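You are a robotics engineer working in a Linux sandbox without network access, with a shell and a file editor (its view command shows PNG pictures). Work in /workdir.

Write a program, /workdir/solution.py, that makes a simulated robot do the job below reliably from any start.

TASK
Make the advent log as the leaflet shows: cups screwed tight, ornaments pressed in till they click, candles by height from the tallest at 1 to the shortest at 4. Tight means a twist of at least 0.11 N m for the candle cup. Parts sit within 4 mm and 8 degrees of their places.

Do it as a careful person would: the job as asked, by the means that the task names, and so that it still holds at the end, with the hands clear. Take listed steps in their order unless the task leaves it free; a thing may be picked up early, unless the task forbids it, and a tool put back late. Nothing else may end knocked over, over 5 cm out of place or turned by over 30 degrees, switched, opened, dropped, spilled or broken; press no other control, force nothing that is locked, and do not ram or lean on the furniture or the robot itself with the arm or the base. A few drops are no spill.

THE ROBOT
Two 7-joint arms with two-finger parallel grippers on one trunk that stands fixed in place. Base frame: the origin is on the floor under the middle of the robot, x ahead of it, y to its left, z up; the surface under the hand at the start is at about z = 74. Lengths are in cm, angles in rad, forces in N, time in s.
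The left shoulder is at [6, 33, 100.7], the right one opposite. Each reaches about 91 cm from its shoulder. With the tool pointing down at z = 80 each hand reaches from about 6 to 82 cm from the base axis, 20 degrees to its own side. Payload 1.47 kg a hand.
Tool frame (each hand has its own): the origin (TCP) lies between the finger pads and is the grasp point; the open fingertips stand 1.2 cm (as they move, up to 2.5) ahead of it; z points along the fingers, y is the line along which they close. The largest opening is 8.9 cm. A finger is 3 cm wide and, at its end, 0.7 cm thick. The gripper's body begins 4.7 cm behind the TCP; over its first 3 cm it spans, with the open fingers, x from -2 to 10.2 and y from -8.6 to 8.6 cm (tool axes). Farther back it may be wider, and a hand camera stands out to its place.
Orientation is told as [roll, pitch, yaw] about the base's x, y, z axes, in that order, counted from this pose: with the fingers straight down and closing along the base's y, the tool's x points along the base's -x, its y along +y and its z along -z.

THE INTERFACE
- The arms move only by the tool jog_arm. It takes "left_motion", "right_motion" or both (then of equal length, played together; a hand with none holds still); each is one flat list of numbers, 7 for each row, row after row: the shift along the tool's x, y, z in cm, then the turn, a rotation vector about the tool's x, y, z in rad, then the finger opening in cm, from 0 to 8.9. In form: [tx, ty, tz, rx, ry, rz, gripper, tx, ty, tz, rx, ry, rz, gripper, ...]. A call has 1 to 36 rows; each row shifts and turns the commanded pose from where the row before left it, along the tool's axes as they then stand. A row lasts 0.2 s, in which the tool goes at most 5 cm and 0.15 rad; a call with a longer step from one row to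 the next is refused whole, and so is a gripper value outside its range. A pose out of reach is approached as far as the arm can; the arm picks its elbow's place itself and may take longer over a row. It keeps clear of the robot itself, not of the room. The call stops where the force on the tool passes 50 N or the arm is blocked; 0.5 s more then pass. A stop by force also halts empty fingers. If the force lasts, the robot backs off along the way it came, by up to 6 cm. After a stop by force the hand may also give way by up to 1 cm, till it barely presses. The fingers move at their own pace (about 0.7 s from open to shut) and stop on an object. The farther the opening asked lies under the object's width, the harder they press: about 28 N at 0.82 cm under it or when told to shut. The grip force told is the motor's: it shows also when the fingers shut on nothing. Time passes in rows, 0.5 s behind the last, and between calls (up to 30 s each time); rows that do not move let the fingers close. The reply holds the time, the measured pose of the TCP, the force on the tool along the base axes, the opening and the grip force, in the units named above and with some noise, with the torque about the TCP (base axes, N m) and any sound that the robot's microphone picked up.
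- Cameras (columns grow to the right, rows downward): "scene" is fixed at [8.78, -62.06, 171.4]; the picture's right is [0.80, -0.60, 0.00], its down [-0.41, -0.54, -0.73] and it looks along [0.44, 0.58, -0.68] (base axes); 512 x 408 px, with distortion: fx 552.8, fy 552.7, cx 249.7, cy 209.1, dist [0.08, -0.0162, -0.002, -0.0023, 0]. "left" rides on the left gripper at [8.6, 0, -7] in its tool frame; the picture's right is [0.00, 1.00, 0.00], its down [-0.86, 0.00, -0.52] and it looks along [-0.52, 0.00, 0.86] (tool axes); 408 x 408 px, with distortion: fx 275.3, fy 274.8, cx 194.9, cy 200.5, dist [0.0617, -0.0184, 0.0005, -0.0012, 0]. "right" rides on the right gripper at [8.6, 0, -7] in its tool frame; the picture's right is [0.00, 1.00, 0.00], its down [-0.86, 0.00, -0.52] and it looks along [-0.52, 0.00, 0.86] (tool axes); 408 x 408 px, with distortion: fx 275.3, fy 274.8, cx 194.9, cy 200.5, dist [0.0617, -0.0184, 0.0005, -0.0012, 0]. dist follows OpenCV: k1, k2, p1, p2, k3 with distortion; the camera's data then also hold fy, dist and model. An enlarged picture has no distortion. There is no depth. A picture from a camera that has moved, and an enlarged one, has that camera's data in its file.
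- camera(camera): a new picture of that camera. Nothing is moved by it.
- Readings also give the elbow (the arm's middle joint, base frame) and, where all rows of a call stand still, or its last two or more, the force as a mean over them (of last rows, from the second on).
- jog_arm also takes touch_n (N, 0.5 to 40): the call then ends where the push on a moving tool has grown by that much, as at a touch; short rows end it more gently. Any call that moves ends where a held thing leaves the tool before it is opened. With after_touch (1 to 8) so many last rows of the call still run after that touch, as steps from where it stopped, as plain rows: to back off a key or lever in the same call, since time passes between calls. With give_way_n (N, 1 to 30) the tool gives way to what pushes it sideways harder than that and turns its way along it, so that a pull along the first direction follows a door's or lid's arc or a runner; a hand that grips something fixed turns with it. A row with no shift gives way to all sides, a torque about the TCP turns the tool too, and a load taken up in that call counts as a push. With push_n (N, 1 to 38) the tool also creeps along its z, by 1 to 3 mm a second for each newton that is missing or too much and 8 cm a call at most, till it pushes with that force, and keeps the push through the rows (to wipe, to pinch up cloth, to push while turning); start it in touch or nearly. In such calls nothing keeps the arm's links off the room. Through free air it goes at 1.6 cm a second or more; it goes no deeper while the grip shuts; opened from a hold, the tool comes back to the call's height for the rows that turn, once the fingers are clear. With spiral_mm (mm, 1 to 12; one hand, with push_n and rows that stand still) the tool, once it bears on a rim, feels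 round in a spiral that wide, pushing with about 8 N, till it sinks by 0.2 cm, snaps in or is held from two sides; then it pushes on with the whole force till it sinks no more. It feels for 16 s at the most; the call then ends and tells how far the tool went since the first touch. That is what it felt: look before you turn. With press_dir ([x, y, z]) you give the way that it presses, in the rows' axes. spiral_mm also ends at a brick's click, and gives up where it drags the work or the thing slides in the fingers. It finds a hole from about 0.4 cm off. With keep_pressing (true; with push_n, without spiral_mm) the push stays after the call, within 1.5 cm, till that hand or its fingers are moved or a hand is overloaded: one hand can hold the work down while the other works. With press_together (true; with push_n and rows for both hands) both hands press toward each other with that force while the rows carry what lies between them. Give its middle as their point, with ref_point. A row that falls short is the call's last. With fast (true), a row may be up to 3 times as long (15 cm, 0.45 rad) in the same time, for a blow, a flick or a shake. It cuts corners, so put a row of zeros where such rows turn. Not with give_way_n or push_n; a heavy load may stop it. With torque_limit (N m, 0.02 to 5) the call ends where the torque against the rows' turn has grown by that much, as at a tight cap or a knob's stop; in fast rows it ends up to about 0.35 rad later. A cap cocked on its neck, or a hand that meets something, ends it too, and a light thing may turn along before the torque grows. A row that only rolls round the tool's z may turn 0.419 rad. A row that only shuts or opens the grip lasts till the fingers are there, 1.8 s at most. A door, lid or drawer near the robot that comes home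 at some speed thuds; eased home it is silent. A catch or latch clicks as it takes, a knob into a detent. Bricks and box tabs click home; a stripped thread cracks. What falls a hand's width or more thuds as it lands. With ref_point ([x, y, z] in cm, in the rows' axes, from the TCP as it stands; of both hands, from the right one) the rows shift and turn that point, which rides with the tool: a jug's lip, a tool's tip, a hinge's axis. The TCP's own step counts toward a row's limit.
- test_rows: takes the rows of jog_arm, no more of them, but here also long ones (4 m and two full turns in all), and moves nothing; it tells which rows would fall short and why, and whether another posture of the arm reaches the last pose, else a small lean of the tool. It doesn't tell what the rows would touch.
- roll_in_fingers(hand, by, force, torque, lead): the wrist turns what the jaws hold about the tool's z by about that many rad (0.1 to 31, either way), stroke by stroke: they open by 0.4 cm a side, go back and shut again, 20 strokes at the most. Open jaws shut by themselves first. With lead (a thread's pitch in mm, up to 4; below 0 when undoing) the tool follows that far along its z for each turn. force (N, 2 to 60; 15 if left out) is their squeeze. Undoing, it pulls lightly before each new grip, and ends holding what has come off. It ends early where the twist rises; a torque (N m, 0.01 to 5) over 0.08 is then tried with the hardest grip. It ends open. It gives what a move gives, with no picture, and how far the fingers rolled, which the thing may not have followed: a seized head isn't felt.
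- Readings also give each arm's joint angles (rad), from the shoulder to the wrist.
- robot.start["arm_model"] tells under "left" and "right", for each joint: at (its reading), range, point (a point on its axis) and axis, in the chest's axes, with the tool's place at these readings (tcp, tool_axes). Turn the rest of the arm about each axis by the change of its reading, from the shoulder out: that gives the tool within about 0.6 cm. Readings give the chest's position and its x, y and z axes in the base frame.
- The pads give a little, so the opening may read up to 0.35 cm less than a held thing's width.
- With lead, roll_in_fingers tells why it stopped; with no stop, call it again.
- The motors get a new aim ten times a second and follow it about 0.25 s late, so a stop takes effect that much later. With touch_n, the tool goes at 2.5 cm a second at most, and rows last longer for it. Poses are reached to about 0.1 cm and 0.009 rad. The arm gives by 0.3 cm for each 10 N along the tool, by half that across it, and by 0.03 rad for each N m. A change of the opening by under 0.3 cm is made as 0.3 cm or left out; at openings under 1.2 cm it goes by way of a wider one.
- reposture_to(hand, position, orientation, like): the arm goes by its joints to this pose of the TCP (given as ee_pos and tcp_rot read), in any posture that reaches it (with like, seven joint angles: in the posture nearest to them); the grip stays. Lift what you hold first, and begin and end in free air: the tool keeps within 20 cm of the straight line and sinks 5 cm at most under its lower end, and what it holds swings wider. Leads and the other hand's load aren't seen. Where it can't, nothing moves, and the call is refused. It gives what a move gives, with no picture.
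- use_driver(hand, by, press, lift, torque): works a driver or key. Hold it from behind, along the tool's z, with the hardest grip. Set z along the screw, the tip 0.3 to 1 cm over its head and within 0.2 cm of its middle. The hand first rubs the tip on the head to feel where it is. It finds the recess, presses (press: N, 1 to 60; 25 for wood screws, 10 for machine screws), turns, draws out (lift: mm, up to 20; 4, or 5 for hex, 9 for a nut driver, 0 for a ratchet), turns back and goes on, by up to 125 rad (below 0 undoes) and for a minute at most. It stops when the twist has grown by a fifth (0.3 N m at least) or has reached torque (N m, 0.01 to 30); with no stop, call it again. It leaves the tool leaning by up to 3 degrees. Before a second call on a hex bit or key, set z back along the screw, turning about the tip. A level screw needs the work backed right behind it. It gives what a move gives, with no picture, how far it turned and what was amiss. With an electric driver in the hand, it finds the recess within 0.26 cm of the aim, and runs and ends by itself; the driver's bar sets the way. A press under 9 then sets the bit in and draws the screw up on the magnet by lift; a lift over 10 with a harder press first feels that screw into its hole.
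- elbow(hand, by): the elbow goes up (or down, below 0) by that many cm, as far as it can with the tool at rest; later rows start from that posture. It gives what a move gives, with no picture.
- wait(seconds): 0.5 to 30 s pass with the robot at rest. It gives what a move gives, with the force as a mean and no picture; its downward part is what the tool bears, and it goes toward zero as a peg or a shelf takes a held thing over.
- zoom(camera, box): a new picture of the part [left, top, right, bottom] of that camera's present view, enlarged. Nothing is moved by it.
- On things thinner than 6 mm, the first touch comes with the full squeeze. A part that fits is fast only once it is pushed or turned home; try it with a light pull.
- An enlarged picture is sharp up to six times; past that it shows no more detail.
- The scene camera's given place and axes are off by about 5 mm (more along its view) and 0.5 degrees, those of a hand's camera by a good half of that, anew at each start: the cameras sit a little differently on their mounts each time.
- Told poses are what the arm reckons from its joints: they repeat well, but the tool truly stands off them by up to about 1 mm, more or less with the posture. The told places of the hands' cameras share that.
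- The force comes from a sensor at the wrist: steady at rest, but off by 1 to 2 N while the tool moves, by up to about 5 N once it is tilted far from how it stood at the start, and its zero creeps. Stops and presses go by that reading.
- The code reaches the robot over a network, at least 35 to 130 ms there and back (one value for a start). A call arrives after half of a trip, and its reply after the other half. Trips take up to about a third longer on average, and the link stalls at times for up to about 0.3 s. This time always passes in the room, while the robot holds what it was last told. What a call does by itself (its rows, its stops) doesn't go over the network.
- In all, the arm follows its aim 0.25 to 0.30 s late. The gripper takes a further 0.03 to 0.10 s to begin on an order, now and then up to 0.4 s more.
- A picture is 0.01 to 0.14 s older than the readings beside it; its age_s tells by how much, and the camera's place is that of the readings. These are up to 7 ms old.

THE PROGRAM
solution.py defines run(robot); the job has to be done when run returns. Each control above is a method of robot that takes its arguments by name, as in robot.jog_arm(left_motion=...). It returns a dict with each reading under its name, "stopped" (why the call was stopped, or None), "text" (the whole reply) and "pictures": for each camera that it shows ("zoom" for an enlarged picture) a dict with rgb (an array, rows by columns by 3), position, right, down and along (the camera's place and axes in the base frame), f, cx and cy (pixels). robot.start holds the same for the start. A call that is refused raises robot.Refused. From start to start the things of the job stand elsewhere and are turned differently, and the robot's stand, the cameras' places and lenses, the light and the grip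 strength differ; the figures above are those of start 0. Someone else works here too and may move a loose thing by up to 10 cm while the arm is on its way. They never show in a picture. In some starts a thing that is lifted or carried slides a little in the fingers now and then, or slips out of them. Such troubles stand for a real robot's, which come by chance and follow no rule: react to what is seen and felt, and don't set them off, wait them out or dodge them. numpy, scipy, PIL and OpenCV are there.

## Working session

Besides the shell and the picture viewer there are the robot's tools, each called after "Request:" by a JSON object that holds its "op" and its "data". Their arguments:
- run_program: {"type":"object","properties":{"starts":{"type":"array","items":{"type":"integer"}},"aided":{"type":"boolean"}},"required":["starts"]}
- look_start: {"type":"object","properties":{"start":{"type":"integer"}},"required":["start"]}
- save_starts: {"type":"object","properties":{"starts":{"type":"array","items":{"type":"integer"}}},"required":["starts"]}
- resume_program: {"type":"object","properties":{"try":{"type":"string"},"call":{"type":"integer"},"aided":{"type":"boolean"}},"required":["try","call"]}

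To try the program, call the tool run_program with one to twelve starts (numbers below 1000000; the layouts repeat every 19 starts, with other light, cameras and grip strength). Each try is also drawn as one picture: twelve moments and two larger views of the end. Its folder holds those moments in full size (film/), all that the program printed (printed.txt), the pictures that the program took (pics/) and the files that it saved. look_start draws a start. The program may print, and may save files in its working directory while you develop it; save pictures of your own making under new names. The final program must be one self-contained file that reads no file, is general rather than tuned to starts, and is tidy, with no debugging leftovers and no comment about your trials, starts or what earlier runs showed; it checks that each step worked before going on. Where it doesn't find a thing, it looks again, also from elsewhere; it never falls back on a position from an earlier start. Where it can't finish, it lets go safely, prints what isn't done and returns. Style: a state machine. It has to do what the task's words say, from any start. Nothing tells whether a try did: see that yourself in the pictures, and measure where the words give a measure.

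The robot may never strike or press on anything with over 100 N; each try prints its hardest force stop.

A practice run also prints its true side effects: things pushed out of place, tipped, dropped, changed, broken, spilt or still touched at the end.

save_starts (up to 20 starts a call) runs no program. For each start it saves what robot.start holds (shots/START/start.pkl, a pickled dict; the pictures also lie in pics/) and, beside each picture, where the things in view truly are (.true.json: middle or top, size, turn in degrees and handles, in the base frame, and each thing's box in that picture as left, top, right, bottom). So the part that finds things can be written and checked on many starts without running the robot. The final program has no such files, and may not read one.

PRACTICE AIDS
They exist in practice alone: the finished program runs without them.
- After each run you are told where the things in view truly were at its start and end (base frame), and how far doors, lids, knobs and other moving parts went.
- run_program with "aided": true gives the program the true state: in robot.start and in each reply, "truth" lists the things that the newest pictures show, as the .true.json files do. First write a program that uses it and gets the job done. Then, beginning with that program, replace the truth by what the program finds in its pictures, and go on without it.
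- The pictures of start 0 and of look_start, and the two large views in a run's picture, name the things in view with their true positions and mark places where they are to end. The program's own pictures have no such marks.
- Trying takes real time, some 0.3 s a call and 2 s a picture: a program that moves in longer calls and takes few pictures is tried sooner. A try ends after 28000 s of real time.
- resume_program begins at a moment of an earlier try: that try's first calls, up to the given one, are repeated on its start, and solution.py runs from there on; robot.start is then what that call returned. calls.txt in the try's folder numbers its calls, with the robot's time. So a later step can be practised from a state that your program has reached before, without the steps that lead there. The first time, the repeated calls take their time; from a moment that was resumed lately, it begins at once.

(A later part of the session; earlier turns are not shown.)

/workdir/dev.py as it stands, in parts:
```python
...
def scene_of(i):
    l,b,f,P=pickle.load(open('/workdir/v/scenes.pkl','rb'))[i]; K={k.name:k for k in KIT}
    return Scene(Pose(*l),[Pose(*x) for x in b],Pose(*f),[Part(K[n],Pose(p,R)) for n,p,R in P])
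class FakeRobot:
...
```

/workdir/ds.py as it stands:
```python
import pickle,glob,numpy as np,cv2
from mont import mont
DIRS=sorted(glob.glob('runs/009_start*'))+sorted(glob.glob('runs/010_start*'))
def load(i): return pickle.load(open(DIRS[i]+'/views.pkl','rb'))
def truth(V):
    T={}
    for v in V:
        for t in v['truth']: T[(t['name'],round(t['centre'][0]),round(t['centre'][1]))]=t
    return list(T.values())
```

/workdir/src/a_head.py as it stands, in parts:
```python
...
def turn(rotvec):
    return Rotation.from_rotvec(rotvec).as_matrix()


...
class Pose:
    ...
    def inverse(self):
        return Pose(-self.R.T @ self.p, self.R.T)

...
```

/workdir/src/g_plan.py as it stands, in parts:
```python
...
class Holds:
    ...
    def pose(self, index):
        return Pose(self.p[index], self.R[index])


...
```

View /workdir/v/lay0.png

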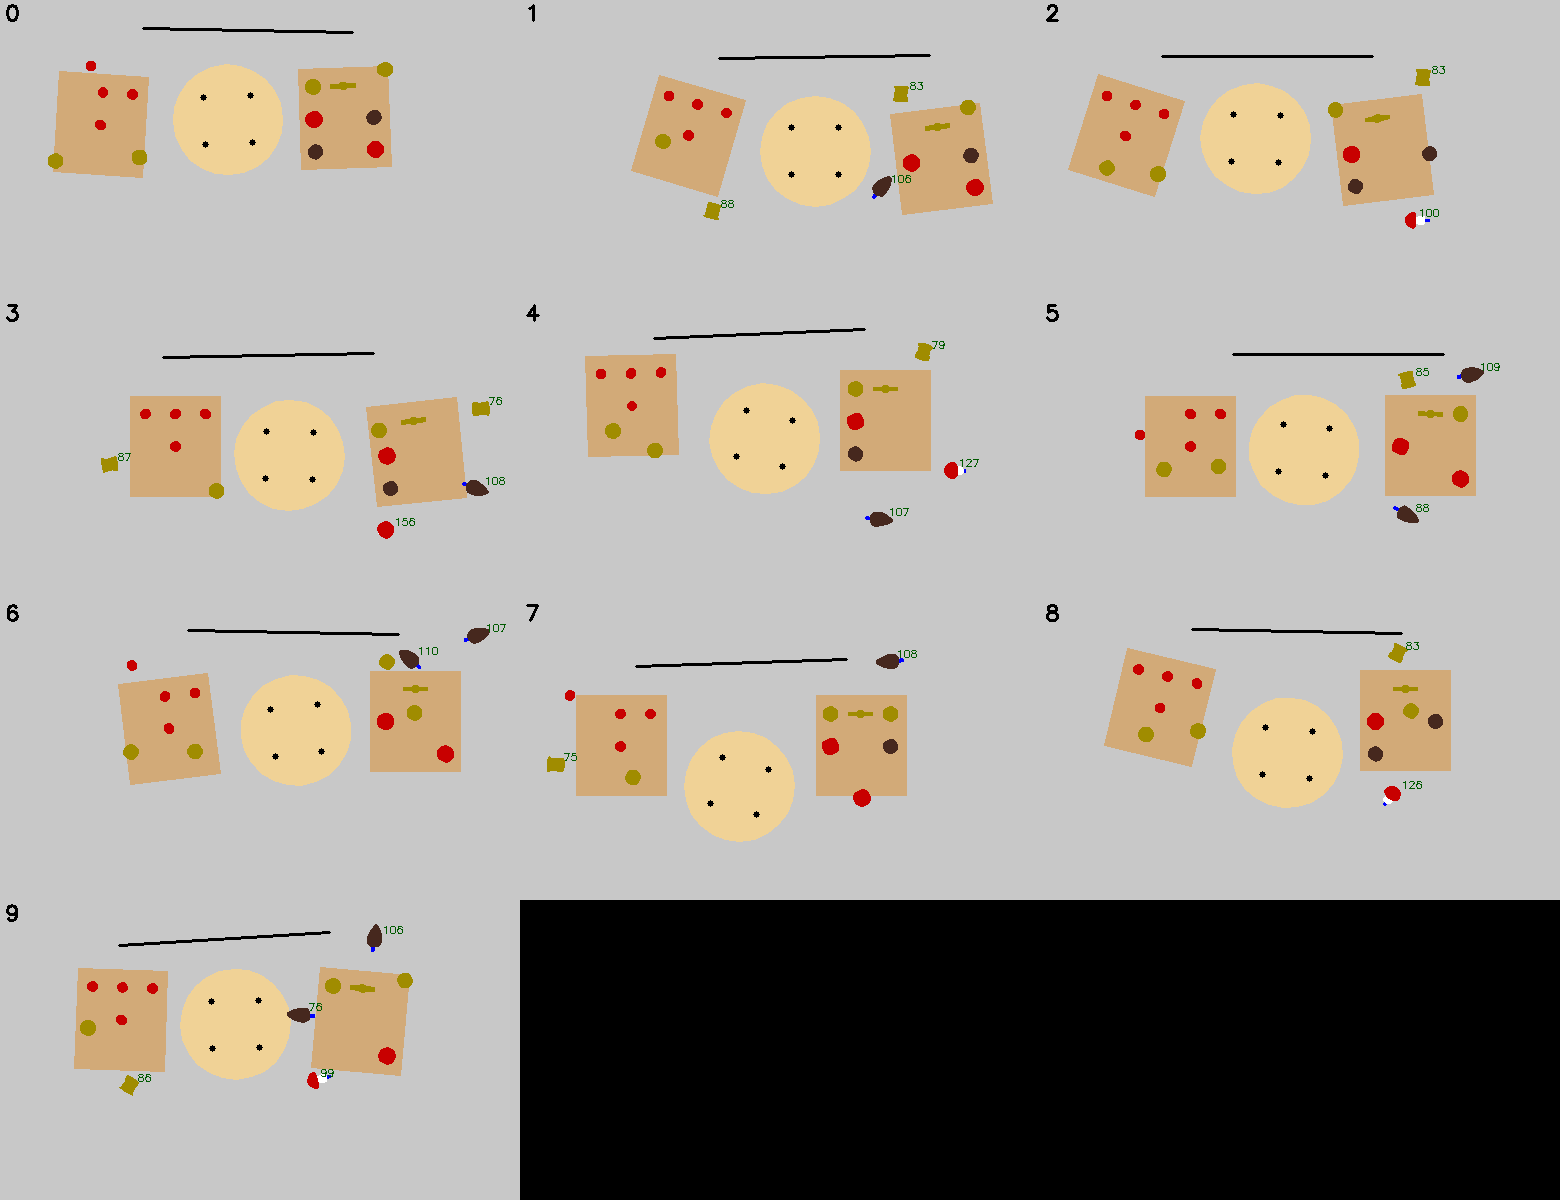

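View /workdir/v/lay1.png

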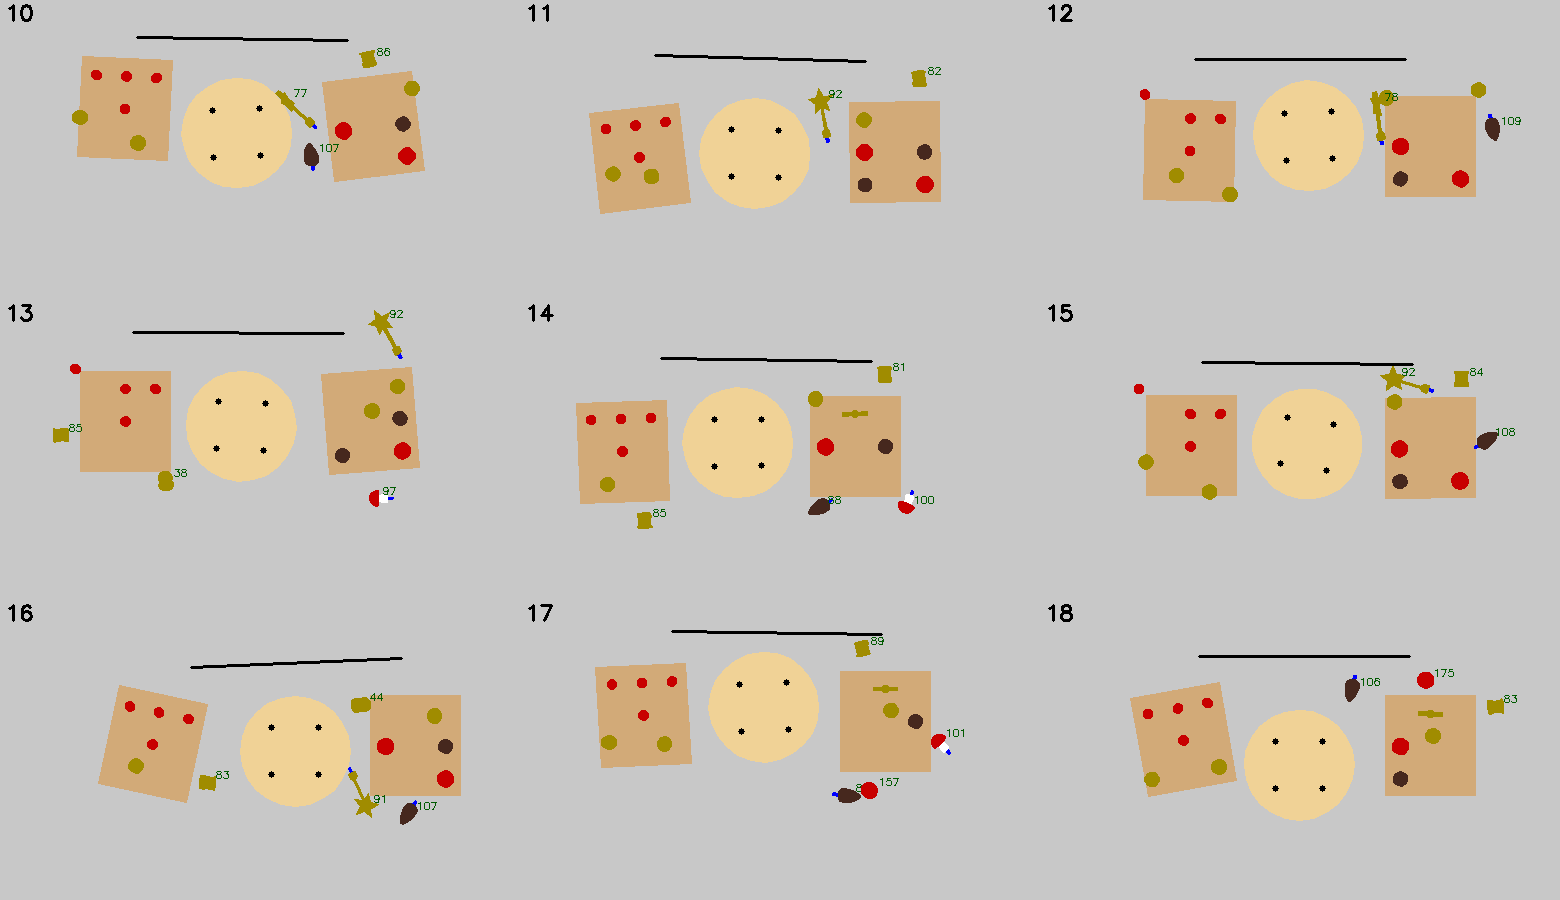

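```bash
cd /workdir; cat > t15.py <<'E'
from dev import *
for i in range(19):
    sc=scene_of(i); rb=FakeRobot(i); arms=[Arm(rb,h) for h in HANDS]; out=[]
    for name,pts,z in (('stud',STUDS,82.3),('cone',HOLES['cone'],85.3),('toad',HOLES['toadstool'],84.5),('star',HOLES['star'],90.7)):
        res=[]
        for xy in pts:
            P=sc.log([*xy,0]); P[2]=z; best=99
            for a in arms:
                d=P-a.shoulder; h=math.atan2(d[1],d[0])
                leans=np.arange(0,30,1.0)
                R=np.array([turn(UP*h)@turn([0,-np.radians(l),0])@turn(UP*1.5)@FINGERS_DOWN for l in leans])
                q,ok=a.inverse(np.tile(P,(len(R),1)),R); ok&=q[:,3]>0.6
                if ok.any(): best=min(best,leans[ok.argmax()])
            res.append(int(best))
        out.append((name,res))
    print(i,sc.log.p[:2].round(1),out,[ (a.pose.p.round().tolist(),a.q[[0,2,6]].round(1).tolist()) for a in arms])
E
python3 t15.py
```

```text
0 [66.1  6.5] [('stud', [0, 1, 0, 0]), ('cone', [3, 0]), ('toad', [0, 0]), ('star', [0])] [([26.0, 55.0, 103.0], [-0.7, -0.1, 2.4]), ([38.0, -57.0, 108.0], [-0.8, 0.1, 2.5])]
1 [59.8 -7. ] [('stud', [0, 0, 0, 0]), ('cone', [0, 0]), ('toad', [0, 0]), ('star', [0])] [([48.0, 10.0, 102.0], [0.4, 0.1, -2.6]), ([35.0, -17.0, 110.0], [1.1, -0.4, -2.4])]
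2 [62.4  8.9] [('stud', [0, 0, 0, 0]), ('cone', [0, 0]), ('toad', [0, 0]), ('star', [0])] [([40.0, 22.0, 107.0], [0.6, -0.3, -2.7]), ([44.0, -14.0, 102.0], [1.5, -0.9, -2.5])]
3 [59.  -5.8] [('stud', [0, 0, 0, 0]), ('cone', [0, 0]), ('toad', [0, 0]), ('star', [0])] [([38.0, 9.0, 109.0], [0.9, -0.2, -2.5]), ([59.0, -31.0, 101.0], [2.0, -1.6, -2.6])]
4 [62.3  3.1] [('stud', [0, 0, 0, 0]), ('cone', [0, 0]), ('toad', [0, 0]), ('star', [0])] [([26.0, 54.0, 110.0], [-0.7, -0.0, 2.4]), ([42.0, -18.0, 103.0], [1.4, -0.9, -2.4])]
5 [60.1 -0.7] [('stud', [0, 0, 0, 0]), ('cone', [0, 0]), ('toad', [0, 0]), ('star', [0])] [([43.0, 16.0, 107.0], [0.7, -0.2, -2.7]), ([35.0, -61.0, 105.0], [-0.9, 0.1, 2.3])]
6 [64.  -7.1] [('stud', [0, 0, 0, 0]), ('cone', [0, 0]), ('toad', [0, 0]), ('star', [0])] [([45.0, 10.0, 103.0], [0.5, 0.0, -2.6]), ([42.0, -28.0, 105.0], [1.5, -0.9, -2.4])]
7 [52.8  8.2] [('stud', [0, 0, 0, 0]), ('cone', [0, 0]), ('toad', [0, 0]), ('star', [0])] [([41.0, 22.0, 104.0], [0.7, -0.3, -2.7]), ([44.0, -15.0, 104.0], [1.5, -0.9, -2.5])]
8 [59.5  2.6] [('stud', [0, 0, 0, 0]), ('cone', [0, 0]), ('toad', [0, 0]), ('star', [0])] [([26.0, 54.0, 110.0], [-0.8, -0.0, 2.4]), ([46.0, -66.0, 109.0], [-0.3, -0.4, 2.4])]
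9 [65.3  5. ] [('stud', [0, 1, 0, 0]), ('cone', [3, 0]), ('toad', [0, 0]), ('star', [0])] [([46.0, 23.0, 106.0], [1.2, -0.8, -2.7]), ([46.0, -65.0, 103.0], [-0.2, -0.5, 2.4])]
10 [63.5  4.7] [('stud', [0, 0, 0, 0]), ('cone', [0, 0]), ('toad', [0, 0]), ('star', [0])] [([46.0, 27.0, 100.0], [1.4, -1.1, -2.5]), ([46.0, -65.0, 109.0], [-0.4, -0.3, 2.4])]
11 [59.4  5.1] [('stud', [0, 0, 0, 0]), ('cone', [0, 0]), ('toad', [0, 0]), ('star', [0])] [([26.0, 55.0, 110.0], [-0.7, -0.1, 2.4]), ([44.0, -14.0, 102.0], [1.0, -0.5, -2.6])]
12 [63.  -1.6] [('stud', [0, 0, 0, 0]), ('cone', [2, 0]), ('toad', [0, 0]), ('star', [0])] [([44.0, 15.0, 102.0], [0.7, -0.2, -2.7]), ([43.0, -17.0, 104.0], [1.4, -0.9, -2.4])]
13 [64.8  3.8] [('stud', [0, 0, 0, 0]), ('cone', [4, 0]), ('toad', [0, 0]), ('star', [0])] [([40.0, 23.0, 110.0], [0.6, -0.3, -2.7]), ([46.0, -66.0, 100.0], [-0.6, -0.1, 2.4])]
14 [61.5  8.5] [('stud', [0, 0, 0, 0]), ('cone', [0, 0]), ('toad', [0, 0]), ('star', [0])] [([38.0, 27.0, 107.0], [1.1, -0.6, -2.5]), ([45.0, -10.0, 102.0], [0.5, 0.1, -2.6])]
15 [61.3 -1.3] [('stud', [0, 0, 0, 0]), ('cone', [0, 0]), ('toad', [0, 0]), ('star', [0])] [([44.0, 14.0, 104.0], [0.7, -0.2, -2.6]), ([47.0, -23.0, 101.0], [1.6, -1.1, -2.5])]
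16 [59.9 -7. ] [('stud', [0, 0, 0, 0]), ('cone', [0, 0]), ('toad', [0, 0]), ('star', [0])] [([45.0, 12.0, 102.0], [0.9, -0.4, -2.6]), ([38.0, -26.0, 110.0], [1.3, -0.7, -2.4])]
17 [68.7  3.3] [('stud', [0, 7, 0, 0]), ('cone', [12, 0]), ('toad', [0, 0]), ('star', [0])] [([47.0, 26.0, 103.0], [1.5, -1.1, -2.5]), ([45.0, -66.0, 102.0], [-0.7, -0.1, 2.4])]
18 [57.1  0.3] [('stud', [0, 0, 0, 0]), ('cone', [0, 0]), ('toad', [0, 0]), ('star', [0])] [([42.0, 19.0, 101.0], [0.7, -0.3, -2.7]), ([42.0, -20.0, 106.0], [1.4, -0.8, -2.4])]
```

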